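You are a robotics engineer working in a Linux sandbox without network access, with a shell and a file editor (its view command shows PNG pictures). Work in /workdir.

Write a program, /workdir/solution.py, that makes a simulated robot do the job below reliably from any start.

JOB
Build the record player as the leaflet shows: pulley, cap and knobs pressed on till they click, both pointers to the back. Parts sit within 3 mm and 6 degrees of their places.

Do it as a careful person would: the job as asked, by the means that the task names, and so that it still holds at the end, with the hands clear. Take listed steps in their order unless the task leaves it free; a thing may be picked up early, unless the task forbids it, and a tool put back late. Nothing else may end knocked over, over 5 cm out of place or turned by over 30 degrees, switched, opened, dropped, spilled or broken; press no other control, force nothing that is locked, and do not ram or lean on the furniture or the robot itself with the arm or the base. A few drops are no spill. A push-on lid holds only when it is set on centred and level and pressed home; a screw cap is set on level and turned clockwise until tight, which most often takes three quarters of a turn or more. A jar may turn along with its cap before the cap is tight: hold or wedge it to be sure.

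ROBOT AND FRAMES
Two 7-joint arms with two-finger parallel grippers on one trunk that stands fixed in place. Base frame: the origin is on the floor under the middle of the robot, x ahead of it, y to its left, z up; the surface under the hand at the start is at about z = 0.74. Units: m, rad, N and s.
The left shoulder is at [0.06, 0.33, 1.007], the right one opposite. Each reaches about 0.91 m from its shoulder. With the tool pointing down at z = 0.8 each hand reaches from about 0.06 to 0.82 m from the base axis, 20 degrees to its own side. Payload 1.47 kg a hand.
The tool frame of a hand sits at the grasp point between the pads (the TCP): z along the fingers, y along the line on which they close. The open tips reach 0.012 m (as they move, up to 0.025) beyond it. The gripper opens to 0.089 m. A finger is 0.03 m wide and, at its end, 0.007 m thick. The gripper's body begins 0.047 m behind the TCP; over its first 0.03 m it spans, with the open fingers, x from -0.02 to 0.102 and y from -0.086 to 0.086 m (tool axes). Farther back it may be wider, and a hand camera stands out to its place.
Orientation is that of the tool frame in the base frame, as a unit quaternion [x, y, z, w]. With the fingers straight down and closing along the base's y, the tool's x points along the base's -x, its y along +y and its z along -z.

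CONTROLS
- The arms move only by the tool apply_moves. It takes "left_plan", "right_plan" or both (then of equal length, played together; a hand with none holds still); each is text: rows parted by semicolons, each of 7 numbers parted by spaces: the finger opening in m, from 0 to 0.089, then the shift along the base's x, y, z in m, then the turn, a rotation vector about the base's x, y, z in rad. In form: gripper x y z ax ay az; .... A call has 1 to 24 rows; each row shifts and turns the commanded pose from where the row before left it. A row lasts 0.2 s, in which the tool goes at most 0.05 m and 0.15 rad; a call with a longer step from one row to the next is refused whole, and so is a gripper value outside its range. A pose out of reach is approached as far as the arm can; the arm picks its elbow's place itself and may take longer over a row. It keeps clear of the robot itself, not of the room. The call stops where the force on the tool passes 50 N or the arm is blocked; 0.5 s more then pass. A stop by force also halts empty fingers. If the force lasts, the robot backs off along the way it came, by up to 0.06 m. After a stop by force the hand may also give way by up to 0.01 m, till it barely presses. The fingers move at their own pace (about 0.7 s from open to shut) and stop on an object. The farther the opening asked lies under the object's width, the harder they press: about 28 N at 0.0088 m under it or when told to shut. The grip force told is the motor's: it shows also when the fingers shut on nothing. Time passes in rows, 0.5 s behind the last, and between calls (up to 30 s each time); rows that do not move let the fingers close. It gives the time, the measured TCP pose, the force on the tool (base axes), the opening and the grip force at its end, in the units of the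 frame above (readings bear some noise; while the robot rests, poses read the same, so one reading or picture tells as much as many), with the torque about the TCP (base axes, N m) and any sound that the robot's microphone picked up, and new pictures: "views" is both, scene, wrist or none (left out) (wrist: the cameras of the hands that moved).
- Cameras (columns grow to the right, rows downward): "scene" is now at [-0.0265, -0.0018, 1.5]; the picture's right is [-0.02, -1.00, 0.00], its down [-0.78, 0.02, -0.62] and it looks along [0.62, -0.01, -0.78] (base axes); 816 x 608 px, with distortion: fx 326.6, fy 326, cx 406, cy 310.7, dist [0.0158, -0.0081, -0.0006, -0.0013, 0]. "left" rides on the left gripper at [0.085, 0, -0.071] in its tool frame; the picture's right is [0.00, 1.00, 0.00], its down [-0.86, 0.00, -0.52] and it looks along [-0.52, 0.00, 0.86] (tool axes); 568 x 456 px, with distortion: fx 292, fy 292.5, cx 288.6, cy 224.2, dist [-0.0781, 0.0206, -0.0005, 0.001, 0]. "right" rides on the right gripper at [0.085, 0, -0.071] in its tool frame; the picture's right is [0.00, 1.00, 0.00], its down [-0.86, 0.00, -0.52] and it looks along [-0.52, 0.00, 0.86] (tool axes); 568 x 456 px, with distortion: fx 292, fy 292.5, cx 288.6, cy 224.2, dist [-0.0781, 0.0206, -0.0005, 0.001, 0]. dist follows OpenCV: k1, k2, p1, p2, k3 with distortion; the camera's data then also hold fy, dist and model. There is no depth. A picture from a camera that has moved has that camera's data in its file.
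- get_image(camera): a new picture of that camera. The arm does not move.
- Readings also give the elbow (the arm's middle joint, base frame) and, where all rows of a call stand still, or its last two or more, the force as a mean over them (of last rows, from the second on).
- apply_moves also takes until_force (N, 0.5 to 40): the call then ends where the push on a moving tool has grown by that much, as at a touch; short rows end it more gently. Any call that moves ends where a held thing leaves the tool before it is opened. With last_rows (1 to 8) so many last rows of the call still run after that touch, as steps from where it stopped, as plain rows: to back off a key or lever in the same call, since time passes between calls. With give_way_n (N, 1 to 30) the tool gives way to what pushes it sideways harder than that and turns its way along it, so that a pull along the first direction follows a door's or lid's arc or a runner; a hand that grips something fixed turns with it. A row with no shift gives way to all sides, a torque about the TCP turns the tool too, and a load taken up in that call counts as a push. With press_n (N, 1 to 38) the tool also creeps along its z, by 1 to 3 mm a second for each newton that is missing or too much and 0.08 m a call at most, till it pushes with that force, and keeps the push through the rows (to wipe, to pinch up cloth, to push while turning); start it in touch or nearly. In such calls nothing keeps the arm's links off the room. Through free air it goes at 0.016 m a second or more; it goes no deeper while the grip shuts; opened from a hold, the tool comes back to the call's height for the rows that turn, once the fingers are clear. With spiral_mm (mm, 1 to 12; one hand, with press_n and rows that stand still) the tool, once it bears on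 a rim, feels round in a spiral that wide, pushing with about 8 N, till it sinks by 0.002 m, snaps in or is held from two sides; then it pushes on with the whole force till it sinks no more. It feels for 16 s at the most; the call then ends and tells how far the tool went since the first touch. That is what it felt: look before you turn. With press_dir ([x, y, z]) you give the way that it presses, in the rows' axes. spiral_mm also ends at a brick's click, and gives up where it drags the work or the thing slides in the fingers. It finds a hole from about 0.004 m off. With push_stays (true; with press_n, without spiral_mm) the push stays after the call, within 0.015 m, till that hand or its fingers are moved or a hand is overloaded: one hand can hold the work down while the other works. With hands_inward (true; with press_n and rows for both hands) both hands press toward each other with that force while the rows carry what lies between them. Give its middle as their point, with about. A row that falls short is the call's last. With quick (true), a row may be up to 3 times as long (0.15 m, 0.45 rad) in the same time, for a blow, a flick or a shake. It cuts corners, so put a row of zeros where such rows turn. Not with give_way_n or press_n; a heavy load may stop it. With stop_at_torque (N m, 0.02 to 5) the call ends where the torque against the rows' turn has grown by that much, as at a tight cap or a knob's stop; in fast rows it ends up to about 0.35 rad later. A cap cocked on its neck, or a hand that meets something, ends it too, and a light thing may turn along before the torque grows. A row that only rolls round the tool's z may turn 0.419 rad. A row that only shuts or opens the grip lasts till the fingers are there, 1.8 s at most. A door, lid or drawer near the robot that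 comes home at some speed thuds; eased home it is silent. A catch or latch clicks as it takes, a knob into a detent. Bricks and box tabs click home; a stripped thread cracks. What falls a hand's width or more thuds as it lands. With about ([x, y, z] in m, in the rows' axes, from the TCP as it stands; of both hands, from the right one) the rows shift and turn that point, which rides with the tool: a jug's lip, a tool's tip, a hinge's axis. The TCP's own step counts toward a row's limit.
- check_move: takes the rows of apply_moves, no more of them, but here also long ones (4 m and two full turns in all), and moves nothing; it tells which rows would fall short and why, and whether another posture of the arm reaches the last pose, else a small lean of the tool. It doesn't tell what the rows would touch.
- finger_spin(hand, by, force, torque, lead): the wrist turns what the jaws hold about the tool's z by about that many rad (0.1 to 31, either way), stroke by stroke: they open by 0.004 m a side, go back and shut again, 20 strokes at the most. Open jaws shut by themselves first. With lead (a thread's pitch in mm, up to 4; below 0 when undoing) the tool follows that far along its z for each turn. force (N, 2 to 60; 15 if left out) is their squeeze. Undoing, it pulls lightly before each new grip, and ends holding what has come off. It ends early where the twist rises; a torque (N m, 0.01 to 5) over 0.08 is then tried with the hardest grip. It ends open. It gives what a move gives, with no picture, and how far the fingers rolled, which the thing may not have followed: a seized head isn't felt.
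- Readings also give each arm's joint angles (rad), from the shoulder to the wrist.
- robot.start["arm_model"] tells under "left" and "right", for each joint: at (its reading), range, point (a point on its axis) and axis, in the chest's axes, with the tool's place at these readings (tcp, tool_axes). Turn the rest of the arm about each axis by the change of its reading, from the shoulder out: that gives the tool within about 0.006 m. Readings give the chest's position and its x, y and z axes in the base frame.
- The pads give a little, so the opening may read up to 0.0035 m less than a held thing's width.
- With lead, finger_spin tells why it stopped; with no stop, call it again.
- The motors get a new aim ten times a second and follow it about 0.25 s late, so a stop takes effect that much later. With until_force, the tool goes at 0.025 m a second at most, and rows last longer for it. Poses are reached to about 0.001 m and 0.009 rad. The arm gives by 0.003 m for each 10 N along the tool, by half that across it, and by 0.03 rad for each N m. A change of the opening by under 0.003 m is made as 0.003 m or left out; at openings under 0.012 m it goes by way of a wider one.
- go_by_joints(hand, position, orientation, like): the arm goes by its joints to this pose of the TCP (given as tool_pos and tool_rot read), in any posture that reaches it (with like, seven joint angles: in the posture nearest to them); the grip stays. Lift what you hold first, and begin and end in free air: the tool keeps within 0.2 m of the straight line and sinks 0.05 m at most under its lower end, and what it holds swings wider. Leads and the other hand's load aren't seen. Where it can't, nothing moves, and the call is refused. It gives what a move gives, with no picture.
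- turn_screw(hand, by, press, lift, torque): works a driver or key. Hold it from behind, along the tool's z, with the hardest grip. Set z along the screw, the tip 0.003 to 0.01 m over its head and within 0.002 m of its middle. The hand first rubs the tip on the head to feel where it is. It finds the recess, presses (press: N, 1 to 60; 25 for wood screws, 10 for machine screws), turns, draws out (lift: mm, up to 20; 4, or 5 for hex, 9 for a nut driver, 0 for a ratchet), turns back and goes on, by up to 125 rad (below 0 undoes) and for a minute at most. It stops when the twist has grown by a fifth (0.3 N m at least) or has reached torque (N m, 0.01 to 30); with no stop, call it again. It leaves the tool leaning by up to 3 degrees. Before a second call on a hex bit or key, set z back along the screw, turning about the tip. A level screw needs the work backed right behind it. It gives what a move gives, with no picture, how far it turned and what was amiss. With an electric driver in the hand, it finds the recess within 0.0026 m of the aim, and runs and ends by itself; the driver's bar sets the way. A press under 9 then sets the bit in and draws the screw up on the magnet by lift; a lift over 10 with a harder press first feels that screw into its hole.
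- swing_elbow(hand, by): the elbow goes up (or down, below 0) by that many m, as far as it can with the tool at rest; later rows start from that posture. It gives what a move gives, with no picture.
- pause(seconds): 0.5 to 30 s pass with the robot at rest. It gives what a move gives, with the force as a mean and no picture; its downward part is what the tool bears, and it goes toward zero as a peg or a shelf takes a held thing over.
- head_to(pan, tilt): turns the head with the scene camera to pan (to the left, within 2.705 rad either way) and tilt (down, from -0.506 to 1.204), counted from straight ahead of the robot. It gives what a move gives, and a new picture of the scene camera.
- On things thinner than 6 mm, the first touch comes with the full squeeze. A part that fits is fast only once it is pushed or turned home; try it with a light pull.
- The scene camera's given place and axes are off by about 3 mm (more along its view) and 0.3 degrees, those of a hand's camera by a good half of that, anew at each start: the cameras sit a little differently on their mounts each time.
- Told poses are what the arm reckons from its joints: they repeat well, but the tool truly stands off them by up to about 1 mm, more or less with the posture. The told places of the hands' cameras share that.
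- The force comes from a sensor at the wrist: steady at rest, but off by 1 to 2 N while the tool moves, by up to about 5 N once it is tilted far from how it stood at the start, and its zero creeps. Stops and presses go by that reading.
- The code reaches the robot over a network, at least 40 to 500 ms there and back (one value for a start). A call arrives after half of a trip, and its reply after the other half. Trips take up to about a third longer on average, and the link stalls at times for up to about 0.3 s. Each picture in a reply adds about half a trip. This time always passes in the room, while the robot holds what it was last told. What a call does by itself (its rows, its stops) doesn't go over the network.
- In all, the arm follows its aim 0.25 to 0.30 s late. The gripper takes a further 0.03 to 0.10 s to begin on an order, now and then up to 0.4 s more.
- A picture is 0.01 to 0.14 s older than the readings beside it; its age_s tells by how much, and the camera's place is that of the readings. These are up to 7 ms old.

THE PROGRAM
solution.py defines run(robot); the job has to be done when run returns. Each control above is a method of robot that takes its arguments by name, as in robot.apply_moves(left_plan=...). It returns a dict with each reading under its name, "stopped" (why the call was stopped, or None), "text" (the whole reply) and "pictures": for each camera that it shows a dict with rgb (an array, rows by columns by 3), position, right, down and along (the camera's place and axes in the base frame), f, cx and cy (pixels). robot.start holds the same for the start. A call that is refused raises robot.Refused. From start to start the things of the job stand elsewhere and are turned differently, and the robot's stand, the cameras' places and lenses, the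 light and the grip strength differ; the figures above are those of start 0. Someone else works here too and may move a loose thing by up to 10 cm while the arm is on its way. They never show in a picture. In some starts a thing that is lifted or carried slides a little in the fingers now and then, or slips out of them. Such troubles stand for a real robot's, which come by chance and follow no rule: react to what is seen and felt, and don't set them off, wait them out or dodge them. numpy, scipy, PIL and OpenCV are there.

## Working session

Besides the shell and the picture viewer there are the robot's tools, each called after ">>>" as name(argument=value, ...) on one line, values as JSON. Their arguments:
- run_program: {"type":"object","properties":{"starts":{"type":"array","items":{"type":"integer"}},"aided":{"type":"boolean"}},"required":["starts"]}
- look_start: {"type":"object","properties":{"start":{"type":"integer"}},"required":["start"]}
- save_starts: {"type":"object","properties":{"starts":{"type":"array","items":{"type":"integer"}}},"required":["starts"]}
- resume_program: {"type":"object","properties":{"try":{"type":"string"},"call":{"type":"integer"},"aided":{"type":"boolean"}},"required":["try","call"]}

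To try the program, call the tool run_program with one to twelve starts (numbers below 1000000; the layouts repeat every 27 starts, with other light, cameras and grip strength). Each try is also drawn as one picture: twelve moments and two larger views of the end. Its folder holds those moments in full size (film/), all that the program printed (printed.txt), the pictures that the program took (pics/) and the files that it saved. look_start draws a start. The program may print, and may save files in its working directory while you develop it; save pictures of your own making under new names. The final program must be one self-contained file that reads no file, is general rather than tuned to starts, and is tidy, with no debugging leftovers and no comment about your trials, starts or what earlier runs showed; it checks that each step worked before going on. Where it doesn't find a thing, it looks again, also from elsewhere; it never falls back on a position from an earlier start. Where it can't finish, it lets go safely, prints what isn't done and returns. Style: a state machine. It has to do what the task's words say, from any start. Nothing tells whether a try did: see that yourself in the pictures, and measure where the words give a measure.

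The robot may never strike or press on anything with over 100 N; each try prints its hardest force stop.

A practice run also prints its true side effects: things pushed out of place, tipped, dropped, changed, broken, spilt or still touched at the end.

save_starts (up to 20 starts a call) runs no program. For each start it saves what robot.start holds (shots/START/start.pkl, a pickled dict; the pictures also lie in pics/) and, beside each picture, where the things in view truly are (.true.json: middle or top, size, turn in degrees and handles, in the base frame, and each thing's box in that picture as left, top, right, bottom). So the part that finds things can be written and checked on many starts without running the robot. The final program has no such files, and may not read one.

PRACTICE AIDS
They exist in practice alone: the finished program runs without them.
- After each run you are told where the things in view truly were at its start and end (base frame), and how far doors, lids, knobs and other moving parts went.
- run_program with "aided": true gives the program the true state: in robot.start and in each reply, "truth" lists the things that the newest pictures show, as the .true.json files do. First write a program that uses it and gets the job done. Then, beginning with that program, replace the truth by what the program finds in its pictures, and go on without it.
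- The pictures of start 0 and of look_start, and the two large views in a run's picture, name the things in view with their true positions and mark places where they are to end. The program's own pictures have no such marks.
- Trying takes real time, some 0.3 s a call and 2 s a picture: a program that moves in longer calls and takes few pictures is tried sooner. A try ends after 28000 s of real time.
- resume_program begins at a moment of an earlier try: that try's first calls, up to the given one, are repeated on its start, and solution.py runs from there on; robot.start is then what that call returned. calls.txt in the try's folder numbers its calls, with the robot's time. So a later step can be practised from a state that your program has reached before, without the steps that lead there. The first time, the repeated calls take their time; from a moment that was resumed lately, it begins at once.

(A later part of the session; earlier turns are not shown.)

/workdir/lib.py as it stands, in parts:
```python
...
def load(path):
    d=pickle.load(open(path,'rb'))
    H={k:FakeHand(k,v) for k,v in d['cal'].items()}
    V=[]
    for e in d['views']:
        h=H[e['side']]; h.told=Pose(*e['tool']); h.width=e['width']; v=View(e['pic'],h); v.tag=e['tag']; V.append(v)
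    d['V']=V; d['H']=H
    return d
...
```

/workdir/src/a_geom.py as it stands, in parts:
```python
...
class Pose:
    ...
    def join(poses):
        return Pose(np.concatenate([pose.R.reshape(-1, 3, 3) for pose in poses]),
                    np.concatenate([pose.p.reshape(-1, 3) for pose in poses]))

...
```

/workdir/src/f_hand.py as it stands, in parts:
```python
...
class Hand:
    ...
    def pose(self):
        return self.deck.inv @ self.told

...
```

```bash
cd /workdir; F='grep -v "the force on the tool changed"'; cat > lg.sh <<'E'
grep -v "the force on the tool changed by as much as was asked.*| None" $1/log.txt | sed -e 's/; the commanded pose[^|]*//' -e 's/stopped in row [0-9]* ([a-z]* hand): //' -e "s/'press_dir': \[0, 0, -1\], //" -e 's/ cpu [0-4]$//' | cut -c1-${2:-200}
E
bash lg.sh runs/020_start129 | tail -n +2
```

```text
#30 t57 SURVEY pulley -> LOCATE pla:778(38.7,338.0) idl:141(-202.2,-60.9) kno:95(-74.3,176.1) pic:82(37.8,-411.9) kno:81(-219.2,228.1) cou:63(-60.4,-169.9) cap:41(-175.1,-290.2) pul:30(-216.3,32.7) cp
#61 t89 LOCATE pulley -> PLAN at (-225.0,31.1,-64.5) tilt 90.0 yaw 10.7 merit 56 share 0.56 true-off (0.3,0.3,-0.4) tilt 90 yaw 11.0
#67 t121 PLAN pulley -> PICK left stage w13 take (10.8,0.0,-0.0) put (-9.2,-0.0,-0.0) at (-96.9,261.4,-53.6) lean 90 cost 21.8 grasp (9.0,0.0,-3.8)
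#69 t121 PICK pulley -> CARRY width 12.9 hover share 0.65 shift (0.1,-0.2,-0.0)
#75 t132 CARRY pulley -> STAGE width 12.9 true-off (0.4,0.5,-0.1) tilt 90 yaw -115.0
#78 t137 STAGE pulley -> LOCATE end (0.3,-0.2,0.4)
#81 t140 LOCATE pulley -> PLAN at (-97.1,261.2,-53.5) tilt 90.0 yaw -8.9 merit 57 share 0.56 true-off (0.1,0.4,-0.4) tilt 90 yaw -8.0
#87 t145 PLAN pulley -> PICK left SEAT w13 take (-9.0,0.0,-0.0) put (-79.0,90.0,-0.0) at (5.0,93.0,3.8) lean 0 cost 9.6 grasp (-9.0,0.0,-3.8)
#89 t145 PICK pulley -> CARRY width 12.9 hover share 0.69 shift (0.4,0.1,0.0)
#95 t155 CARRY pulley -> SEAT width 12.9 true-off (0.9,0.2,-0.7) tilt 0 yaw 101.0
#98 t162 SEAT pulley -> CHECK end (0.3,-0.0,1.5)
#101 t166 CHECK pulley -> PRESS at (5.9,92.6,7.1) tilt 2.1 yaw 0.0 merit 77 share 0.66 true-off (-0.5,0.6,-1.9) tilt 0 yaw 101.0
      #111 {'press_n': 25, 'press_dir': [0, 0, -1]} | None | snap
#107 t173 PRESS pulley -> CHECK 
#112 t181 CHECK pulley -> LOCATE at (5.0,93.0,3.8) tilt 0.0 yaw 0.0 merit 0 share 0.00 true-off (0.1,0.3,1.4) tilt 0 yaw 101.0
#112 t181 LOCATE idler wheel -> PLAN at (-199.6,-61.1,-60.1) tilt 29.6 yaw 180.0 merit 130 share 0.72 true-off (0.3,0.3,-0.0) tilt 30 yaw -23.0
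#118 t187 PLAN idler wheel -> PICK left SEAT w42 take (0.3,30.0,-0.0) put (-19.7,0.4,-0.0) at (-24.0,84.7,6.0) lean 0 cost 5.4 grasp (1.2,-0.0,-2.2)
#120 t187 PICK idler wheel -> CARRY width 43.7 hover share 0.79 shift (0.0,0.2,0.0)
#126 t199 CARRY idler wheel -> SEAT width 43.7 true-off (0.5,0.4,0.4) tilt 1 yaw -40.0
#129 t204 SEAT idler wheel -> CHECK end (0.6,0.0,-0.3)
#132 t208 CHECK idler wheel -> LOCATE at (-23.8,85.1,6.5) tilt 0.6 yaw -0.0 merit 196 share 0.89 true-off (-0.0,0.1,-1.3) tilt 0 yaw -40.0
#138 t213 LOCATE cap -> PLAN at (-174.9,-290.1,-60.0) tilt 0.0 yaw 13.3 merit 44 share 0.65 true-off (0.6,0.5,0.9) tilt 0 yaw 176.0
#145 t224 PLAN cap -> PICK left SEAT w14 take (-56.0,15.0,-0.0) put (-16.0,15.0,-0.0) at (-24.0,84.7,15.2) lean 0 cost 10.5 grasp (-11.8,0.0,-2.2)
#148 t230 PICK cap -> CARRY width 13.7 hover share 0.66 shift (-0.2,0.2,0.0)
#154 t241 CARRY cap -> SEAT width 13.7 true-off (0.8,0.7,0.6) tilt 1 yaw -144.0
      #159 {'press_n': 10, 'spiral_mm': 4} | it sank and bears again, or is held from two sides| snap
#157 t246 SEAT cap -> CHECK end (-0.1,0.3,-0.3)
#162 t256 CHECK cap -> LOCATE at (-24.0,84.7,15.2) tilt 0.0 yaw 0.0 merit 0 share 0.00 true-off (1.1,0.6,16.2) tilt 1 yaw -144.0
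#162 t256 LOCATE platter -> PLAN at (38.6,338.3,-60.0) tilt 0.0 yaw 76.6 merit 812 share 0.76 true-off (0.2,0.0,0.3) tilt 0 yaw 26.0
#168 t262 PLAN platter -> PICK left SEAT w38 take (3.3,5.0,-0.0) put (-26.7,5.0,-0.0) at (5.0,35.0,8.0) lean 0 cost 2.1 grasp (-0.7,0.0,8.0)
#170 t262 PICK platter -> CARRY width 38.0 hover share 0.77 shift (-0.4,-0.3,0.0)
#176 t275 CARRY platter -> SEAT width 38.0 true-off (0.7,0.4,-0.0) tilt 0 yaw -4.0
#179 t280 SEAT platter -> CHECK end (0.3,0.0,0.3)
#182 t284 CHECK platter -> LOCATE at (5.2,35.2,7.9) tilt 0.2 yaw 0.0 merit 793 share 0.76 true-off (-0.0,0.1,0.4) tilt 0 yaw -4.0
#188 t291 LOCATE pickup arm -> PLAN at (28.0,-405.6,-60.2) tilt 83.5 yaw -122.8 merit 147 share 0.52 true-off (0.6,0.9,1.5) tilt 84 yaw 173.0
#195 t305 PLAN pickup arm -> PICK right stage w25 take (56.9,0.0,-6.5) put (96.9,0.0,-0.0) at (-167.4,-261.5,-49.0) lean 90 cost 26.8 grasp (8.0,-0.0,-6.9)
#197 t305 PICK pickup arm -> CARRY width 25.1 hover share 0.59 shift (0.1,-0.1,-0.1)
#203 t317 CARRY pickup arm -> STAGE width 25.1 true-off (0.3,1.1,0.7) tilt 90 yaw -73.0
#206 t322 STAGE pickup arm -> LOCATE end (0.3,-0.4,0.1)
#209 t325 LOCATE pickup arm -> PLAN at (-167.4,-260.2,-48.4) tilt 90.7 yaw -83.1 merit 114 share 0.46 true-off (0.7,0.7,0.5) tilt 90 yaw 97.0
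#215 t330 PLAN pickup arm -> PICK right stage w6 take (96.9,0.0,-0.0) put (96.9,-0.0,-0.7) at (-167.4,-261.5,-47.6) lean 90 cost 23.3 grasp (-40.0,-5.7,-8.6)
#217 t330 PICK pickup arm -> CARRY width 6.8 hover share 0.49 shift (-0.1,-0.0,0.0)
#223 t343 CARRY pickup arm -> STAGE width 6.8 true-off (-0.1,0.2,-1.1) tilt 89 yaw 123.0
#226 t345 STAGE pickup arm -> LOCATE end (0.3,-0.1,0.1)
#229 t349 LOCATE pickup arm -> PLAN at (-166.3,-261.6,-48.3) tilt 91.0 yaw -83.0 merit 143 share 0.51 true-off (-0.3,1.2,-0.0) tilt 90 yaw 98.0
#235 t354 PLAN pickup arm -> PICK right stage w6 take (97.0,-0.0,-0.0) put (97.0,-0.0,-1.0) at (-167.4,-261.5,-48.9) lean 90 cost 23.3 grasp (-40.0,-5.7,-7.2)
#237 t354 PICK pickup arm -> CARRY width 6.8 hover share 0.53 shift (-0.3,0.4,0.2)
#243 t365 CARRY pickup arm -> STAGE width 6.8 true-off (0.0,0.8,-0.0) tilt 87 yaw 160.0
#246 t368 STAGE pickup arm -> LOCATE end (0.5,0.4,0.8)
#249 t372 LOCATE pickup arm -> PLAN at (-166.8,-261.7,-48.3) tilt 92.1 yaw -82.8 merit 132 share 0.50 true-off (0.2,0.2,0.3) tilt 90 yaw 98.0
#255 t376 PLAN pickup arm -> PICK right stage w6 take (97.2,0.0,-0.0) put (97.2,-0.0,-2.1) at (-167.4,-261.6,-48.8) lean 90 cost 23.6 grasp (-40.0,-5.7,-7.6)
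#257 t376 PICK pickup arm -> CARRY width 6.8 hover share 0.54 shift (0.1,0.1,0.2)
#263 t388 CARRY pickup arm -> STAGE width 6.8 true-off (0.3,-0.3,0.7) tilt 87 yaw 158.0
#266 t391 STAGE pickup arm -> LOCATE end (0.2,0.5,1.3)
#269 t394 LOCATE pickup arm -> PLAN at (-166.1,-261.8,-48.1) tilt 92.6 yaw -82.8 merit 128 share 0.49 true-off (-0.4,0.3,0.1) tilt 90 yaw 98.0
#275 t399 PLAN pickup arm -> PICK right stage w6 take (97.2,0.0,-0.0) put (97.2,-0.0,-2.6) at (-167.4,-261.6,-49.0) lean 90 cost 23.7 grasp (-40.0,-5.7,-7.5)
#277 t399 PICK pickup arm -> CARRY width 6.8 hover share 0.55 shift (-0.1,0.1,0.2)
#283 t411 CARRY pickup arm -> STAGE width 6.8 true-off (0.7,0.4,0.8) tilt 86 yaw 170.0
#286 t414 STAGE pickup arm -> LOCATE end (0.0,-0.1,0.6)
#289 t417 LOCATE pickup arm -> PLAN at (-167.2,-261.8,-48.2) tilt 91.7 yaw -83.1 merit 137 share 0.50 true-off (0.4,0.3,0.0) tilt 90 yaw 98.0
#295 t422 PLAN pickup arm -> PICK right stage w6 take (96.9,0.0,-0.0) put (96.9,-0.0,-1.7) at (-167.4,-261.5,-48.9) lean 90 cost 23.5 grasp (-40.0,-5.7,-7.3)
#297 t422 PICK pickup arm -> CARRY width 6.8 hover share 0.52 shift (0.1,0.3,0.2)
#303 t434 CARRY pickup arm -> STAGE width 6.8 true-off (0.1,-0.0,-0.3) tilt 87 yaw 153.0
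#306 t436 STAGE pickup arm -> LOCATE end (-0.3,0.1,1.8)
#309 t440 LOCATE pickup arm -> PLAN at (-167.2,-261.1,-48.3) tilt 91.1 yaw -83.1 merit 156 share 0.53 true-off (0.4,0.7,-0.0) tilt 90 yaw 98.0
#315 t445 PLAN pickup arm -> PICK right stage w6 take (96.9,0.0,-0.0) put (96.9,-0.0,-1.1) at (-167.4,-261.5,-49.0) lean 90 cost 23.3 grasp (-40.0,-5.7,-7.2)
#317 t445 PICK pickup arm -> CARRY width 6.8 hover share 0.52 shift (-0.0,0.1,0.2)
#323 t456 CARRY pickup arm -> STAGE width 6.8 true-off (-0.3,0.6,-0.5) tilt 87 yaw 160.0
#326 t459 STAGE pickup arm -> LOCATE end (0.5,-0.4,1.3)
#329 t463 LOCATE pickup arm -> PLAN at (-166.8,-262.8,-47.4) tilt 94.3 yaw -83.0 merit 131 share 0.49 true-off (1.0,0.3,-0.4) tilt 90 yaw 97.0
#335 t468 PLAN pickup arm -> PICK right stage w6 take (97.0,-0.0,-0.0) put (97.0,-0.0,-4.3) at (-167.4,-261.5,-49.0) lean 90 cost 24.2 grasp (-40.0,-5.7,-7.8)
#337 t468 PICK pickup arm -> CARRY width 6.8 hover share 0.57 shift (0.3,0.2,0.0)
#343 t480 CARRY pickup arm -> STAGE width 6.8 true-off (0.6,0.5,-1.4) tilt 87 yaw 151.0
#346 t482 STAGE pickup arm -> LOCATE end (0.1,-0.0,2.3)
#349 t486 LOCATE pickup arm -> PLAN at (-166.5,-261.3,-48.5) tilt 90.8 yaw -82.7 merit 128 share 0.48 true-off (0.2,0.8,0.1) tilt 90 yaw 98.0
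#355 t491 PLAN pickup arm -> PICK right stage w6 take (-83.1,-0.0,-20.0) put (-3.3,-0.6,46.8) at (-40.2,-265.1,-55.6) lean 24 cost 22.6 grasp (40.0,5.4,-1.9)
#357 t491 PICK pickup arm -> CARRY width 6.8 hover share 0.54 shift (0.0,-0.1,-0.1)
#363 t503 CARRY pickup arm -> STAGE width 6.8 true-off (0.2,-0.0,-0.1) tilt 24 yaw -94.0
#367 t511 STAGE pickup arm -> LOCATE end (1.2,0.7,-0.4)
#370 t515 LOCATE pickup arm -> PLAN at (-39.8,-269.1,-59.2) tilt 2.5 yaw -6.4 merit 266 share 0.67 true-off (0.9,0.4,0.0) tilt 3 yaw -96.0
#376 t522 PLAN pickup arm -> PICK right SEAT w22 take (-6.4,10.0,-0.2) put (-0.0,7.5,-0.0) at (66.0,-100.0,24.0) lean 0 cost 4.8 grasp (0.7,0.0,-4.2)
#378 t522 PICK pickup arm -> CARRY width 22.0 hover share 0.63 shift (-0.1,0.0,0.1)
#384 t535 CARRY pickup arm -> SEAT width 22.0 true-off (0.2,0.7,0.1) tilt 0 yaw -90.0
      #389 {'press_n': 10, 'spiral_mm': 4} | it sank and bears again, or is held from two sides| None
#387 t539 SEAT pickup arm -> CHECK end (-0.0,-0.1,1.6)
#392 t547 CHECK pickup arm -> LOCATE at (66.0,-100.3,24.2) tilt 0.4 yaw -0.5 merit 276 share 0.68 true-off (0.1,1.0,-0.0) tilt 0 yaw -90.0
#398 t554 LOCATE counterweight -> PLAN at (-60.0,-169.9,-60.0) tilt 0.0 yaw 54.8 merit 39 share 0.56 true-off (0.4,0.6,0.2) tilt 0 yaw -31.0
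#405 t563 PLAN counterweight -> PICK right SEAT w22 take (91.6,25.0,-0.0) put (21.6,25.0,-0.0) at (95.0,-100.0,33.0) lean 0 cost 5.3 grasp (-10.0,-0.0,-2.3)
#407 t563 PICK counterweight -> CARRY width 22.0 hover share 0.41 shift (-0.3,0.1,-0.0)
#413 t574 CARRY counterweight -> SEAT width 22.0 true-off (0.1,0.2,1.0) tilt 1 yaw -101.0
#416 t579 SEAT counterweight -> CHECK end (0.5,0.2,-0.0)
#419 t584 CHECK counterweight -> LOCATE at (95.2,-99.8,32.3) tilt 1.1 yaw 0.0 merit 58 share 0.68 true-off (0.1,0.8,1.8) tilt 0 yaw -101.0
#425 t591 LOCATE speed knob -> PLAN at (-74.1,175.7,-60.0) tilt 0.0 yaw 77.3 merit 92 share 0.78 true-off (0.1,0.5,0.2) tilt 0 yaw -13.0
#432 t603 PLAN speed knob -> PICK left SEAT w22 take (88.7,0.0,-0.0) put (11.4,0.0,-0.0) at (-86.0,116.0,3.0) lean 0 cost 2.5 grasp (0.0,-0.0,-6.4)
#434 t603 PICK speed knob -> CARRY width 21.7 hover share 0.78 shift (-0.2,0.3,0.1)
#441 t618 CARRY speed knob -> SEAT width 21.7 true-off (0.2,-0.4,0.4) tilt 1 yaw -90.0
      #446 {'press_n': 10, 'spiral_mm': 4} | it sank and bears again, or is held from two sides| None
#444 t624 SEAT speed knob -> CHECK end (0.1,0.0,2.2)
#449 t631 CHECK speed knob -> PRESS at (-86.0,116.2,4.9) tilt 0.4 yaw -0.5 merit 86 share 0.68 true-off (0.1,-0.1,-0.7) tilt 0 yaw -89.0
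      #459 {'press_n': 25, 'press_dir': [0, 0, -1]} | None | snap
#455 t636 PRESS speed knob -> CHECK 
#460 t645 CHECK speed knob -> LOCATE at (-85.8,116.0,3.3) tilt 0.5 yaw 0.7 merit 91 share 0.71 true-off (-0.1,0.2,-0.2) tilt 0 yaw -89.0
#466 t650 LOCATE volume knob -> PLAN at (-219.3,228.2,-71.0) tilt 0.0 yaw -104.9 merit 89 share 0.69 true-off (0.3,-0.1,0.2) tilt 0 yaw 165.0
#472 t656 PLAN volume knob -> PICK left SEAT w22 take (-22.1,-5.0,-0.0) put (82.8,-5.0,-0.0) at (-86.0,-52.0,3.0) lean 0 cost 2.4 grasp (9.5,0.0,-5.9)
#474 t656 PICK volume knob -> CARRY width 21.7 hover share 0.62 shift (-0.1,-0.2,-0.0)
#480 t664 CARRY volume knob -> SEAT width 21.7 true-off (0.3,-0.0,0.5) tilt 0 yaw -89.0
      #485 {'press_n': 10, 'spiral_mm': 4} | it sank and bears again, or is held from two sides| snap
#483 t670 SEAT volume knob -> CHECK end (-0.5,-0.7,-0.8)
#488 t683 CHECK volume knob -> CHECK at (-86.1,-52.0,3.3) tilt 0.2 yaw 0.6 merit 93 share 0.71 true-off (0.3,0.2,-0.1) tilt 0 yaw -89.0
#494 t691 CHECK platter -> CHECK at (5.3,35.1,7.9) tilt 0.1 yaw -0.0 merit 779 share 0.75 true-off (-0.1,0.1,0.4) tilt 0 yaw -4.0
#500 t699 CHECK pickup arm -> CHECK at (65.8,-99.9,23.3) tilt 0.8 yaw -0.0 merit 166 share 0.55 true-off (0.2,-0.2,0.2) tilt 0 yaw -90.0
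#507 t710 CHECK counterweight -> CHECK at (95.4,-99.8,32.4) tilt 0.9 yaw 0.0 merit 56 share 0.67 true-off (0.1,0.7,1.8) tilt 0 yaw -101.0
#514 t725 CHECK speed knob -> END at (-85.8,116.0,3.2) tilt 0.3 yaw -0.5 merit 81 share 0.66 true-off (-0.1,0.2,-0.1) tilt 0 yaw -89.0
END t741 calls 522
```

```bash
cd /workdir; bash lg.sh runs/020_start11 220 | tail -n +10 | head -50; echo; bash lg.sh runs/020_start132 | grep -n counterweight | head -30
```

```text
      #86 check: left hand would fall short: row 3, 4, 5, 6, 7, 8, 9, 10, 11, 12 (row 3: the arm is stretched; short by 0.001 m and 0.087 rad; another posture of the a
      #87 check: left hand would fall short: row 9, 10 (row 9: joint 3, 5 at its end (1 is at the shoulder); short by 0.002 m and 0.07 rad; another posture of the arm 
      #88 check: left hand would fall short: row 9, 10, 11, 12, 13 (row 9: joint 3 at its end (1 is at the shoulder); short by 0.002 m and 0.105 rad; another posture o
      #89 check: left hand would fall short: row 5, 6, 7, 8, 10, 11, 13 (row 5: joint 3 at its end (1 is at the shoulder); short by 0.002 m and 0.105 rad; another post
      #90 check: left hand would fall short: row 14, 15 (row 14: joint 3, 5 at its end (1 is at the shoulder); short by 0.002 m and 0.087 rad; another posture of the a
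      #91 check: left hand would fall short: row 3, 4, 5, 6, 7, 8, 9, 10, 11 (row 3: the arm is stretched; short by 0.003 m and 0.105 rad; another posture of the arm r
      #92 check: left hand would fall short: row 9, 10, 11, 12 (row 9: joint 3 at its end (1 is at the shoulder); short by 0.001 m and 0.07 rad; another posture of the
      #93 check: left hand would fall short: row 12, 13, 14, 15 (row 12: joint 3, 5 at its end (1 is at the shoulder); short by 0.002 m and 0.087 rad; another posture 
      #94 check: left hand would fall short: row 3, 4, 5, 6, 7, 8, 9, 10, 11, 12 (row 3: the arm is stretched; short by 0.001 m and 0.087 rad; another posture of the a
      #95 check: left hand would fall short: row 9, 10 (row 9: joint 3, 5 at its end (1 is at the shoulder); short by 0.002 m and 0.07 rad; another posture of the arm 
      #96 check: left hand would fall short: row 9, 10, 11, 12, 13 (row 9: joint 3 at its end (1 is at the shoulder); short by 0.002 m and 0.105 rad; another posture o
      #97 check: left hand would fall short: row 5, 6, 7, 8, 9, 11, 13 (row 5: joint 3 at its end (1 is at the shoulder); short by 0.002 m and 0.105 rad; another postu
      #98 check: left hand would fall short: row 14, 15 (row 14: joint 3, 5 at its end (1 is at the shoulder); short by 0.002 m and 0.087 rad; another posture of the a
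      #99 check: left hand would fall short: row 3, 4, 5, 6, 7, 8, 9, 10, 11 (row 3: the arm is stretched; short by 0.003 m and 0.105 rad; another posture of the arm r
      #108 check: left hand would fall short: row 12, 13, 14 (row 12: joint 1, 6 at its end (1 is at the shoulder); short by 0.04 m and 0.0 rad; another posture of the 
      #109 check: left hand would fall short: row 12, 13, 14 (row 12: joint 1, 6 at its end (1 is at the shoulder); short by 0.038 m and 0.017 rad; another posture of t
      #110 check: left hand would fall short: row 14 (row 14: joint 1, 6 at its end (1 is at the shoulder); short by 0.039 m and 0.017 rad; another posture of the arm r
      #111 check: left hand would fall short: row 12, 13, 14 (row 12: joint 1, 6 at its end (1 is at the shoulder); short by 0.03 m and 0.035 rad; another posture of th
      #112 check: left hand would fall short: row 12, 13, 14 (row 12: joint 1, 6 at its end (1 is at the shoulder); short by 0.026 m and 0.052 rad; another posture of t
      #113 check: left hand would fall short: row 9, 10, 11, 12, 13, 14 (row 9: joint 6, 7 at its end (1 is at the shoulder); short by 0.016 m and 0.035 rad; another po
      #114 check: left hand would fall short: row 13, 14 (row 13: joint 1, 6 at its end (1 is at the shoulder); short by 0.026 m and 0.035 rad; another posture of the a
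      #115 check: left hand would fall short: row 10, 11, 12, 13 (row 10: joint 6, 7 at its end (1 is at the shoulder); short by 0.037 m and 0.087 rad; another posture 
      #116 check: left hand would fall short: row 12, 13, 14 (row 12: joint 1, 6 at its end (1 is at the shoulder); short by 0.04 m and 0.0 rad; another posture of the 
      #117 check: left hand would fall short: row 12, 13, 14 (row 12: joint 1, 6 at its end (1 is at the shoulder); short by 0.038 m and 0.017 rad; another posture of t
      #118 check: left hand would fall short: row 14 (row 14: joint 1, 6 at its end (1 is at the shoulder); short by 0.039 m and 0.017 rad; another posture of the arm r
      #119 check: left hand would fall short: row 12, 13, 14 (row 12: joint 1, 6 at its end (1 is at the shoulder); short by 0.03 m and 0.035 rad; another posture of th
      #120 check: left hand would fall short: row 12, 13, 14 (row 12: joint 1, 6 at its end (1 is at the shoulder); short by 0.026 m and 0.052 rad; another posture of t
      #121 check: left hand would fall short: row 9, 10, 11, 12, 13, 14 (row 9: joint 6, 7 at its end (1 is at the shoulder); short by 0.016 m and 0.035 rad; another po
      #122 check: left hand would fall short: row 13, 14 (row 13: joint 1, 6 at its end (1 is at the shoulder); short by 0.026 m and 0.035 rad; another posture of the a
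      #123 check: left hand would fall short: row 10, 11, 12, 13 (row 10: joint 6, 7 at its end (1 is at the shoulder); short by 0.037 m and 0.087 rad; another posture 
      #124 check: left hand would fall short: row 12, 13, 14 (row 12: joint 1, 6 at its end (1 is at the shoulder); short by 0.04 m and 0.0 rad; another posture of the 
      #125 check: left hand would fall short: row 12, 13, 14 (row 12: joint 1, 6 at its end (1 is at the shoulder); short by 0.038 m and 0.017 rad; another posture of t
      #126 check: left hand would fall short: row 14 (row 14: joint 1, 6 at its end (1 is at the shoulder); short by 0.039 m and 0.017 rad; another posture of the arm r
      #127 check: left hand would fall short: row 12, 13, 14 (row 12: joint 1, 6 at its end (1 is at the shoulder); short by 0.03 m and 0.035 rad; another posture of th
      #128 check: left hand would fall short: row 12, 13, 14 (row 12: joint 1, 6 at its end (1 is at the shoulder); short by 0.026 m and 0.052 rad; another posture of t
      #129 check: left hand would fall short: row 9, 10, 11, 12, 13, 14 (row 9: joint 6, 7 at its end (1 is at the shoulder); short by 0.016 m and 0.035 rad; another po
      #130 check: left hand would fall short: row 13, 14 (row 13: joint 1, 6 at its end (1 is at the shoulder); short by 0.026 m and 0.035 rad; another posture of the a
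      #131 check: left hand would fall short: row 10, 11, 12, 13 (row 10: joint 6, 7 at its end (1 is at the shoulder); short by 0.037 m and 0.087 rad; another posture 
#83 t171 LOCATE pulley -> LOCATE  cpu 14
#141 t220 LOCATE pulley -> SURVEY 
      #164 check: left hand would fall short: row 11, 12, 13, 14 (row 11: joint 6, 7 at its end (1 is at the shoulder); short by 0.02 m and 0.0 rad; another posture of 
      #165 check: left hand would fall short: row 13 (row 13: the arm is stretched; short by 0.039 m and 0.035 rad; another posture of the arm reaches the last pose)
      #166 check: left hand would fall short: row 13, 14 (row 13: the arm is stretched; short by 0.016 m and 0.017 rad; another posture of the arm reaches the last pose
      #167 check: left hand would fall short: row 13, 14 (row 13: the arm is stretched; short by 0.037 m and 0.052 rad; another posture of the arm reaches the last pose
      #168 check: left hand would fall short: row 13, 14, 15, 16, 17, 18, 19, 20 (row 13: joint 6 at its end (1 is at the shoulder); short by 0.012 m and 0.052 rad; ano
      #169 check: left hand would fall short: row 12, 13 (row 12: joint 7 at its end (1 is at the shoulder); short by 0.025 m and 0.017 rad; another posture of the arm 
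      #170 check: left hand would fall short: row 8, 9, 10, 11, 12, 13 (row 8: joint 6, 7 at its end (1 is at the shoulder); short by 0.038 m and 0.07 rad; another post
      #171 check: left hand would fall short: row 14 (row 14: joint 1 at its end (1 is at the shoulder); short by 0.011 m and 0.017 rad; another posture of the arm reac
      #172 check: left hand would fall short: row 10, 11, 12 (row 10: joint 7 at its end (1 is at the shoulder); short by 0.016 m and 0.017 rad; another posture of the 
      #173 check: left hand would fall short: row 11, 12 (row 11: the arm is stretched; short by 0.021 m and 0.035 rad; another posture of the arm reaches the last pose

47:#229 t417 LOCATE counterweight -> PLAN at (-228.2,-6.0,-60.3) tilt 90.0 yaw -4.1 merit 40 share 0.56 true-off (-0.1,-0.0,-0.2) tilt 90 yaw -94.0
48:#235 t425 PLAN counterweight -> PICK right stage w22 take (-4.1,0.0,-0.0) put (-4.1,-0.0,-0.0) at (-162.3,-199.5,-49.3) lean 90 cost 20.9 grasp (1.8,-0.0,-8.1)
49:#237 t425 PICK counterweight -> CARRY width 21.9 hover share 0.62 shift (0.1,0.1,-0.0)
50:#243 t437 CARRY counterweight -> STAGE width 21.9 true-off (-0.2,-0.2,0.1) tilt 89 yaw -95.0
51:#246 t442 STAGE counterweight -> LOCATE end (-0.0,-0.0,0.3)
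52:#249 t446 LOCATE counterweight -> PLAN at (-162.6,-199.8,-49.3) tilt 90.0 yaw 175.4 merit 30 share 0.49 true-off (-0.4,0.1,-0.2) tilt 90 yaw -95.0
53:#255 t453 PLAN counterweight -> PICK left stage w22 take (-3.6,-5.0,-0.0) put (-43.6,61.0,-0.0) at (7.9,322.0,-56.1) lean 24 cost 16.8 grasp (-8.6,-0.0,-4.7)
54:#258 t458 PICK counterweight -> CARRY width 21.9 hover share 0.72 shift (-0.9,1.3,0.0)
55:#264 t471 CARRY counterweight -> STAGE width 21.9 true-off (-0.4,0.1,-0.5) tilt 157 yaw -100.0
56:#268 t480 STAGE counterweight -> LOCATE end (-0.1,-0.4,2.1)
57:#271 t485 LOCATE counterweight -> PLAN at (7.3,322.6,-60.0) tilt 0.0 yaw -168.7 merit 67 share 0.74 true-off (0.3,0.2,-0.3) tilt 180 yaw -99.0
58:#277 t492 PLAN counterweight -> PICK left SEAT w22 take (10.1,5.0,0.0) put (-9.9,5.0,0.0) at (95.0,-100.0,33.0) lean 0 cost 2.7 grasp (0.3,0.0,-2.9)
59:#279 t492 PICK counterweight -> CARRY width 20.7 hover share 0.76 shift (0.2,-0.2,0.0)
60:#285 t505 CARRY counterweight -> SEAT width 20.7 true-off (0.2,0.2,-0.5) tilt 179 yaw -118.0
62:#288 t511 SEAT counterweight -> CHECK end (1.0,-0.2,-0.6)
63:#293 t528 CHECK counterweight -> LOCATE at (94.1,-100.1,32.8) tilt 0.7 yaw -0.0 merit 64 share 0.72 true-off (0.3,-0.2,0.8) tilt 180 yaw -119.0
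87:#396 t688 CHECK counterweight -> LOCATE at (93.7,-99.8,30.6) tilt 0.8 yaw 0.0 merit 71 share 0.77 true-off (0.7,-0.6,3.0) tilt 180 yaw -119.0
88:#402 t697 LOCATE counterweight -> SURVEY at (93.7,-99.8,30.6) tilt 0.8 yaw 0.0 merit 71 share 0.77 true-off (0.7,-0.6,3.0) tilt 180 yaw -119.0
89:#402 t697 SURVEY counterweight -> LOCATE cou:23(100.7,-100.7) cou:20(-103.1,-101.6) cpu 8
90:#445 t748 LOCATE counterweight -> LOCATE  cpu 5
91:#461 t783 LOCATE counterweight -> LOCATE 
92:#467 t793 LOCATE counterweight -> SURVEY 
93:#467 t793 SURVEY counterweight -> LOCATE  cpu 8
94:#510 t847 LOCATE counterweight -> SURVEY 
95:#510 t847 SURVEY counterweight -> LOCATE  cpu 10
96:#553 t904 LOCATE counterweight -> LOCATE 
97:#559 t924 LOCATE counterweight -> SURVEY 
99:#559 t924 SURVEY counterweight -> LOCATE cou:30(115.5,-105.6) cpu 8
100:#603 t976 LOCATE counterweight -> LOCATE  cpu 5
101:#618 t1009 LOCATE counterweight TROUBLE tried often enough
```

```bash
cd /workdir; bash lg.sh runs/020_start11 330 | head -9; ls runs/020_start11; sed -n 60,64p runs/020_start11/calls.txt | cut -c1-200; cat kin.py | head -40; python3 - <<'E'
import pickle,numpy as np
d=pickle.load(open('shots/11/start.pkl','rb'))
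for side in('left',):
    m=d['arm_model'][side]
    for k,v in m.items(): print(k,v if not isinstance(v,list) or not isinstance(v[0],dict) else '\n'+'\n'.join(map(str,v)))
E
```

```text
#0 t0 CALIBRATE None -> SURVEY 
#31 t67 SURVEY pulley -> LOCATE pla:819(53.8,309.4) idl:185(-47.9,-450.0) pic:172(18.7,-286.7) cou:79(-142.2,-227.2) kno:75(-126.0,329.4) kno:58(-213.8,300.2) cap:44(-190.6,70.0) pul:23(-220.8,-175.0) cpu 36
#62 t105 LOCATE pulley -> PLAN at (-219.2,-170.3,-64.5) tilt 90.0 yaw 74.2 merit 46 share 0.48 true-off (-0.2,-0.2,-0.5) tilt 90 yaw -106.0
#68 t142 PLAN pulley -> PICK left stage w13 take (-106.2,5.0,-0.0) put (53.8,71.0,0.0) at (-90.2,57.0,2.6) lean 24 cost 21.6 grasp (-10.7,-0.0,-4.5)
#70 t142 PICK pulley -> CARRY width 13.2 hover share 0.58 shift (-0.3,-0.7,-0.0)
#76 t156 CARRY pulley -> STAGE width 13.2 true-off (0.3,0.7,-0.2) tilt 24 yaw -128.0
#80 t166 STAGE pulley -> LOCATE end (0.2,0.1,-0.1)
      #84 check: left hand would fall short: row 9, 10, 11, 12 (row 9: joint 3 at its end (1 is at the shoulder); short by 0.001 m and 0.07 rad; another posture of the
      #85 check: left hand would fall short: row 12, 13, 14, 15 (row 12: joint 3, 5 at its end (1 is at the shoulder); short by 0.002 m and 0.087 rad; another posture 
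calls.txt
data.pkl
film
film.png
log.txt
pics
printed.txt
solution.py
60 103.2 s check_move
61 105.0 s apply_moves
62 105.2 s get_image
63 135.6 s check_move
64 138.2 s apply_moves
import numpy as np
from scipy.spatial.transform import Rotation as Rot
def hat(a): return np.array([[0,-a[2],a[1]],[a[2],0,-a[0]],[-a[1],a[0],0]])
class Arm:
    def __init__(s,start,h):
        m=start['arm_model'][h]; c=np.array(start['chest position']); A=np.array(start['chest axes']).T
        s.at=np.array(m['at']); s.lo,s.hi=np.array(m['range']).T
        s.pt=np.array(m['point'])@A.T+c; s.ax=np.array(m['axis'])@A.T; s.ax/=np.linalg.norm(s.ax,axis=1)[:,None]
        s.tcp=A@np.array(m['tcp'])+c; s.R=Rot.from_matrix(A@np.array(m['tool_axes']).T).as_matrix()
        s.K=np.array([hat(a) for a in s.ax]); s.K2=s.K@s.K
    def fk(s,q):
        q=np.atleast_2d(q); n=len(q); R=np.tile(np.eye(3),(n,1,1)); t=np.zeros((n,3)); P=np.zeros((n,7,3)); Z=np.zeros((n,7,3))
        for i in range(7):
            P[:,i]=R@s.pt[i]+t; Z[:,i]=R@s.ax[i]
            d=(q[:,i]-s.at[i])[:,None,None]
            R=R@(np.eye(3)+np.sin(d)*s.K[i]+(1-np.cos(d))*s.K2[i])
            t=P[:,i]-R@s.pt[i]
        return R@s.tcp+t,R@s.R,P,Z
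    def ik(s,p,R,q0,it=60,margin=0.05):
        q=np.array(np.atleast_2d(q0),float)
        for k in range(it):
            pp,RR,P,Z=s.fk(q)
            e=np.hstack([p-pp,0.25*Rot.from_matrix(R@RR.transpose(0,2,1)).as_rotvec()])
            J=np.concatenate([np.cross(Z,pp[:,None]-P),0.25*Z],2).transpose(0,2,1)
            dq=(J.transpose(0,2,1)@np.linalg.solve(J@J.transpose(0,2,1)+1e-4*np.eye(6),e[...,None]))[...,0]
            dq*=np.minimum(1,0.3/np.maximum(1e-9,np.abs(dq).max(1)))[:,None]
            q=np.clip(q+dq,s.lo+margin,s.hi-margin)
        return q,np.linalg.norm(e,axis=1),P
at [0.92136, -0.35448, -0.26494, 1.96559, -0.09058, 1.51844, -2.46475]
range [[-3.05433, 3.05433], [-2.02458, 2.05949], [-3.05433, 3.05433], [-0.05236, 3.15905], [-3.05433, 3.05433], [-1.65806, 3.10669], [-3.05433, 3.05433]]
point [[0.06, 0.33, 0.0], [0.06, 0.33, 0.0], [-0.0015, 0.411, 0.2748], [0.0382, 0.3815, 0.2924], [0.3123, 0.1702, 0.3518], [0.3123, 0.1702, 0.3518], [0.3716, 0.1225, 0.2549]]
axis [[0.0, 0.0, -1.0], [0.7964, 0.6047, 0.0], [0.2099, -0.2765, -0.9378], [0.6202, 0.7792, -0.0909], [-0.7784, 0.6256, 0.0515], [0.6264, 0.7795, -0.0006], [-0.0003, 0.001, 1.0]]
slides [False, False, False, False, False, False, False]
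tcp [0.3716, 0.1223, 0.1051]
tool_axes [[-1.0, 0.0001, -0.0003], [0.0001, 1.0, -0.001], [0.0003, -0.001, -1.0]]
```

```bash
cd /workdir; wc src/*.py; cat src/a_geom.py src/f_hand.py
```

```text
  124   440  3716 src/a_geom.py
  139   862  7024 src/b_shape.py
  140  1077  7471 src/c_models.py
  262  1815 14004 src/d_view.py
   52   265  2325 src/e_relief.py
  182   959  8510 src/f_hand.py
  188  1288  9735 src/g_find.py
  201  1315 10609 src/h_plan.py
   66   366  3157 src/k_cell.py
   79   515  4247 src/m_bench.py
  288  1269 12619 src/z_main.py
 1721 10171 83417 total
"""Builds the record player of the leaflet, by sight and touch.

All places are kept in the frame of the deck: its origin is the middle of the plinth's top,
x points to the back and z up. Each hand learns where that frame lies, and how its camera is
mounted, from pictures of the plinth. Parts are found by fitting their known shapes to the
edges in the pictures. The state machine at the end of the file takes the leaflet's steps in
order and checks each of them.
"""
from enum import Enum
from functools import cached_property, lru_cache

import cv2
import numpy as np
from scipy.spatial.transform import Rotation

MM = 0.001
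DEG = np.pi / 180
X, Y, Z = np.eye(3)


# ---------------------------------------------------------------- geometry

def length(v):
    return np.linalg.norm(v, axis=-1)


def unit(v):
    return v / np.maximum(length(v), 1e-12)[..., None]


def rot(vector):
    return Rotation.from_rotvec(vector).as_matrix()


def rotvec(matrix):
    return Rotation.from_matrix(matrix).as_rotvec()


def yawed(angle):
    return rot(np.multiply.outer(angle, Z))


def heading(v):
    return np.arctan2(v[..., 1], v[..., 0])


def wrap(angle):
    return (angle + np.pi) % (2 * np.pi) - np.pi


def angle_between(a, b):
    return np.arccos(np.clip((unit(a) * unit(b)).sum(-1), -1, 1))


def combinations(*lists):
    """Every combination of the lists' values, as one flat array for each list."""
    return [grid.ravel() for grid in np.meshgrid(*lists, indexing="ij")]


def tool_turn(azimuth, pitch=0.0, roll=0.0):
    """Fingers down and camera side towards azimuth; pitch lifts that side, roll lifts one finger."""
    angles = np.stack(np.broadcast_arrays(azimuth, roll + np.pi, pitch), -1)
    return Rotation.from_euler("ZXY", angles).as_matrix()


def tool_angles(R):
    """Azimuth, pitch and roll of a tool orientation."""
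    return (np.arctan2(R[..., 0, 1], -R[..., 1, 1]), np.arctan2(R[..., 2, 0], -R[..., 2, 2]),
            -np.arcsin(np.clip(R[..., 2, 1], -1, 1)))


class Pose:
    """A frame, or a batch of frames."""

    def __init__(self, R=np.eye(3), p=np.zeros(3)):
        R, p = np.asarray(R, float), np.asarray(p, float)
        batch = np.broadcast_shapes(R.shape[:-2], p.shape[:-1])
        self.R, self.p = np.broadcast_to(R, batch + (3, 3)), np.broadcast_to(p, batch + (3,))

    def __matmul__(self, other):
        return Pose(self.R @ other.R, (self.R @ other.p[..., None])[..., 0] + self.p)

    def __call__(self, points):
        if np.ndim(points) == 1:
            return self.R @ points + self.p
        return points @ np.swapaxes(self.R, -1, -2) + self.p[..., None, :]

    def __getitem__(self, index):
        return Pose(self.R[index], self.p[index])

    def __len__(self):
        return len(self.p)

    @staticmethod
    def join(poses):
        return Pose(np.concatenate([pose.R.reshape(-1, 3, 3) for pose in poses]),
                    np.concatenate([pose.p.reshape(-1, 3) for pose in poses]))

    @property
    def inv(self):
        back = np.swapaxes(self.R, -1, -2)
        return Pose(back, -(back @ self.p[..., None])[..., 0])

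    @property
    def axis(self):
        return self.R[..., 2]

    @property
    def yaw(self):
        return heading(self.R[..., 0])

    @property
    def tilt(self):
        return angle_between(self.axis, Z)

    def moved(self, shift, turn=None):
        return Pose(self.R if turn is None else rot(turn) @ self.R, self.p + shift)

    def raised(self, height):
        return self.moved(np.multiply.outer(height, Z))

    def minus(self, other):
        """The shift and the turn that take the other pose to this one."""
        return np.concatenate([self.p - other.p, rotvec(self.R @ other.inv.R)], -1)


# ------------------------------------------------------------------- hands

class Trouble(Exception):
    """A step did not go as it should."""


class Link:
    """The robot, with its latest readings and the number of clicks it has heard."""

    def __init__(self, robot):
        self.robot, self.reading, self.clicks = robot, robot.start, 0

    def call(self, control, **arguments):
        try:
            reply = getattr(self.robot, control)(**arguments)
        except self.robot.Refused as refusal:
            raise Trouble(f"{control} was refused: {refusal}") from refusal
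        if "left_tool_pos" in reply:
            self.reading = reply
        self.clicks += any(sound in str(reply.get("heard", "")) for sound in ("snap", "click"))
        return reply


class Hand:
    """One arm with its gripper and camera. Poses are the tool's, in the frame of the deck."""

    def __init__(self, link, side):
        self.link, self.side, self.sign = link, side, 1 if side == "left" else -1
        self.deck, self.mount = Pose(), np.zeros(6)
        self.aim, self.opening = self.told, OPEN
        self.tint, self.shunned = 0.0, []

    def read(self, name):
        return np.array(self.link.reading[f"{self.side}_{name}"])

    @property
    def told(self):
        return Pose(Rotation.from_quat(self.read("tool_rot")).as_matrix(), self.read("tool_pos"))

    @property
    def pose(self):
        return self.deck.inv @ self.told

    @property
    def aimed(self):
        """The pose that the arm was last told to take."""
        return self.deck.inv @ self.aim

    @property
    def width(self):
        return float(self.read("width"))

    @property
    def shoulder(self):
        return self.deck.inv(np.array([0.06, 0.33 * self.sign, 1.007]))

    @property
    def parking(self):
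        return self.deck.inv @ Pose(tool_turn(0.0), (0.27, 0.56 * self.sign, 1.05))

    def holds(self, width):
        return abs(self.width + MM - width) < 3.2 * MM

    def wrist(self, poses):
        """The ways from the shoulder to the last joint and to the middle of the wrist."""
        line = poses(-0.247 * Z) - self.shoulder
        return line, line - 0.076 * unit(line - (line * poses.axis).sum(-1)[..., None] * poses.axis)

    def strain(self, poses):
        """How awkward poses are for the arm: little for easy ones, infinite for those out of reach."""
        line, wrist = self.wrist(poses)
        reach, outward = length(wrist), unit(line * (1, 1, 0))
        bend = np.arccos(np.clip((reach ** 2 + 0.351 ** 2 - 0.298 ** 2) / (2 * 0.351 * reach), -1, 1))
        dip = bend + 13 * DEG - np.arcsin(wrist[..., 2] / reach)
        forearm = np.cos(dip)[..., None] * outward - np.sin(dip)[..., None] * Z
        above = np.sin(dip)[..., None] * outward + np.cos(dip)[..., None] * Z
        straight, folded_back = angle_between(forearm, poses.axis), (above * poses.axis).sum(-1)
        twist = np.abs(wrap(tool_angles(poses.R)[0] - heading(line)))
        over = np.array([(reach - 0.56) / 0.075, (0.27 - reach) / 0.08, (twist - 110 * DEG) / (60 * DEG),
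                         (35 * DEG - straight) / (20 * DEG), folded_back / 0.35]).clip(0)
        return np.where(over.max(0) > 1, np.inf, 4 * (over ** 2).sum(0) + 0.3 * twist)

    def state(self, pose):
        """Position and angles of a pose; the azimuth is counted the way the wrist gets to it."""
        azimuth, pitch, roll = tool_angles(pose.R)
        outward = heading(pose(-0.247 * Z) - self.shoulder)
        if length(pose.p - self.pose.p) < 3 * MM and length(pose.minus(self.pose)[3:]) < 2 * DEG:
            outward += self.sign * self.read("joint angles")[6]
        return np.r_[pose.p, outward + wrap(azimuth - outward), pitch, roll]

    def route(self, start, goal, relief, bulk, speed=0.04):
        """Poses, one for each row, that lead from start to goal as low as bulk, the tool's points, may go."""
        def poses(states):
            return Pose(tool_turn(*states[:, 3:].T), states[:, :3])

        def rows(states, step):
            change = np.diff(states, axis=0)
            clock = np.r_[0, np.cumsum(np.maximum(length(change[:, :3]) / step, np.abs(change[:, 3:]).sum(1) / 0.14))]
            ticks = np.linspace(0, clock[-1], int(np.ceil(clock[-1] - 0.01)) + 1)[1:]
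            return np.array([np.interp(ticks, clock, column) for column in states.T]).T

        first, last = self.state(start), self.state(goal)
        line = np.linspace(first, last, 40)
        wrist = self.wrist(poses(line))[1]
        stretch = length(wrist) - max(0.59, *length(wrist[[0, -1]]))
        line[:, :2] -= np.maximum(stretch, 0)[:, None] * unit(wrist[:, :2])
        points = poses(line)(bulk)
        lack = 12 * MM - np.minimum(relief.gap(points, 20), points[..., 2].min(1) - BOARD - 20 * MM)
        apart = length(line[:, None, :2] - line[:, :2]) + 0.1 * np.abs(line[:, None, 3:] - line[:, 3:]).sum(2)
        line[:, 2] = np.maximum(line[:, 2], (line[:, 2] + lack - 0.7 * np.maximum(apart - 0.02, 0)).max(1))
        up, down = rows(np.array([first, line[0]]), 0.025), rows(np.array([line[-1], last]), 0.025)
        return poses(np.vstack([up, up[-1:], rows(line, speed), line[-1:] if len(down) else down, down, last]))

    def plan(self, start, poses):
        """The rows that take the commanded pose from start through poses."""
        poses = self.deck @ poses
        steps = poses.minus(Pose.join([start, poses[:-1]]))
        return ";".join(" ".join(f"{value:.6f}" for value in (self.opening, *step)) for step in steps)

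    def can_follow(self, poses):
        """Ask the robot whether a chain of poses is in reach from where the hand is."""
        picked = np.unique(np.linspace(0, len(poses) - 1, 24).round().astype(int))
        try:
            reply = self.link.call("check_move", **{f"{self.side}_plan": self.plan(self.aim, poses[picked])})
        except Trouble:
            return False
        return "fall short" not in reply["text"]

    def follow(self, poses, **options):
        """Go through poses, a row for each. Gives why the arm stopped, or None."""
        for k in range(0, len(poses), 24):
            chunk = poses[k:k + 24]
            reply = self.link.call("apply_moves", **{f"{self.side}_plan": self.plan(self.aim, chunk)}, **options)
            self.aim = self.deck @ chunk[-1]
            miss = self.told.minus(self.aim)
            settled = not reply["stopped"] and length(miss[:3]) < 2 * MM and length(miss[3:]) < DEG
            self.aim = self.aim.moved(*(miss * (0.3 if settled else 1)).reshape(2, 3))
            if reply["stopped"]:
                return reply["stopped"]
            if "press_n" not in options and (length(miss[:3]) > 8 * MM or length(miss[3:]) > 4 * DEG):
                return "the arm fell short"
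        return None

    def slide(self, goal, step=0.02, **options):
        """Go to a near pose in a straight line."""
        start = self.aimed
        change = goal.minus(start)
        count = max(1, int(np.ceil(max(length(change[:3]) / step, length(change[3:]) / 0.1))))
        shares = np.arange(1, count + 1)[:, None] / count
        return self.follow(start.moved(shares * change[:3], shares * change[3:]), **options)

    def rise(self, height, step=0.02):
        return self.slide(self.aimed.raised(height), step)

    def feel(self, goal, force=2.5):
        """Go slowly to a pose. Tells whether the tool met something on the way."""
        return bool(self.slide(goal, 4 * MM, until_force=force))

    def hold_still(self, rows=1, **options):
        return self.follow(Pose.join([self.aimed] * rows), **options)

    def press(self, force, **options):
        return self.hold_still(6, press_n=force, press_dir=[0, 0, -1], **options)

    def grip(self, opening):
        self.opening = np.clip(opening, 0, OPEN)
        self.hold_still()

    def untangle(self, pose):
        """Go by the joints to a pose, in the arm's plain posture."""
        told = self.deck @ pose
        outward = heading(told.p - self.deck(self.shoulder))
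        twist = wrap(tool_angles(told.R)[0] - outward)
        self.link.call("go_by_joints", hand=self.side, position=told.p.tolist(),
                       orientation=Rotation.from_matrix(told.R).as_quat().tolist(),
                       like=[-self.sign * float(outward), -0.3, 0, 2.1, 0, 1.3, self.sign * float(twist)])
        self.aim = self.told

    def look(self):
        return View(self.link.call("get_image", camera=self.side)["pictures"][self.side], self)
```

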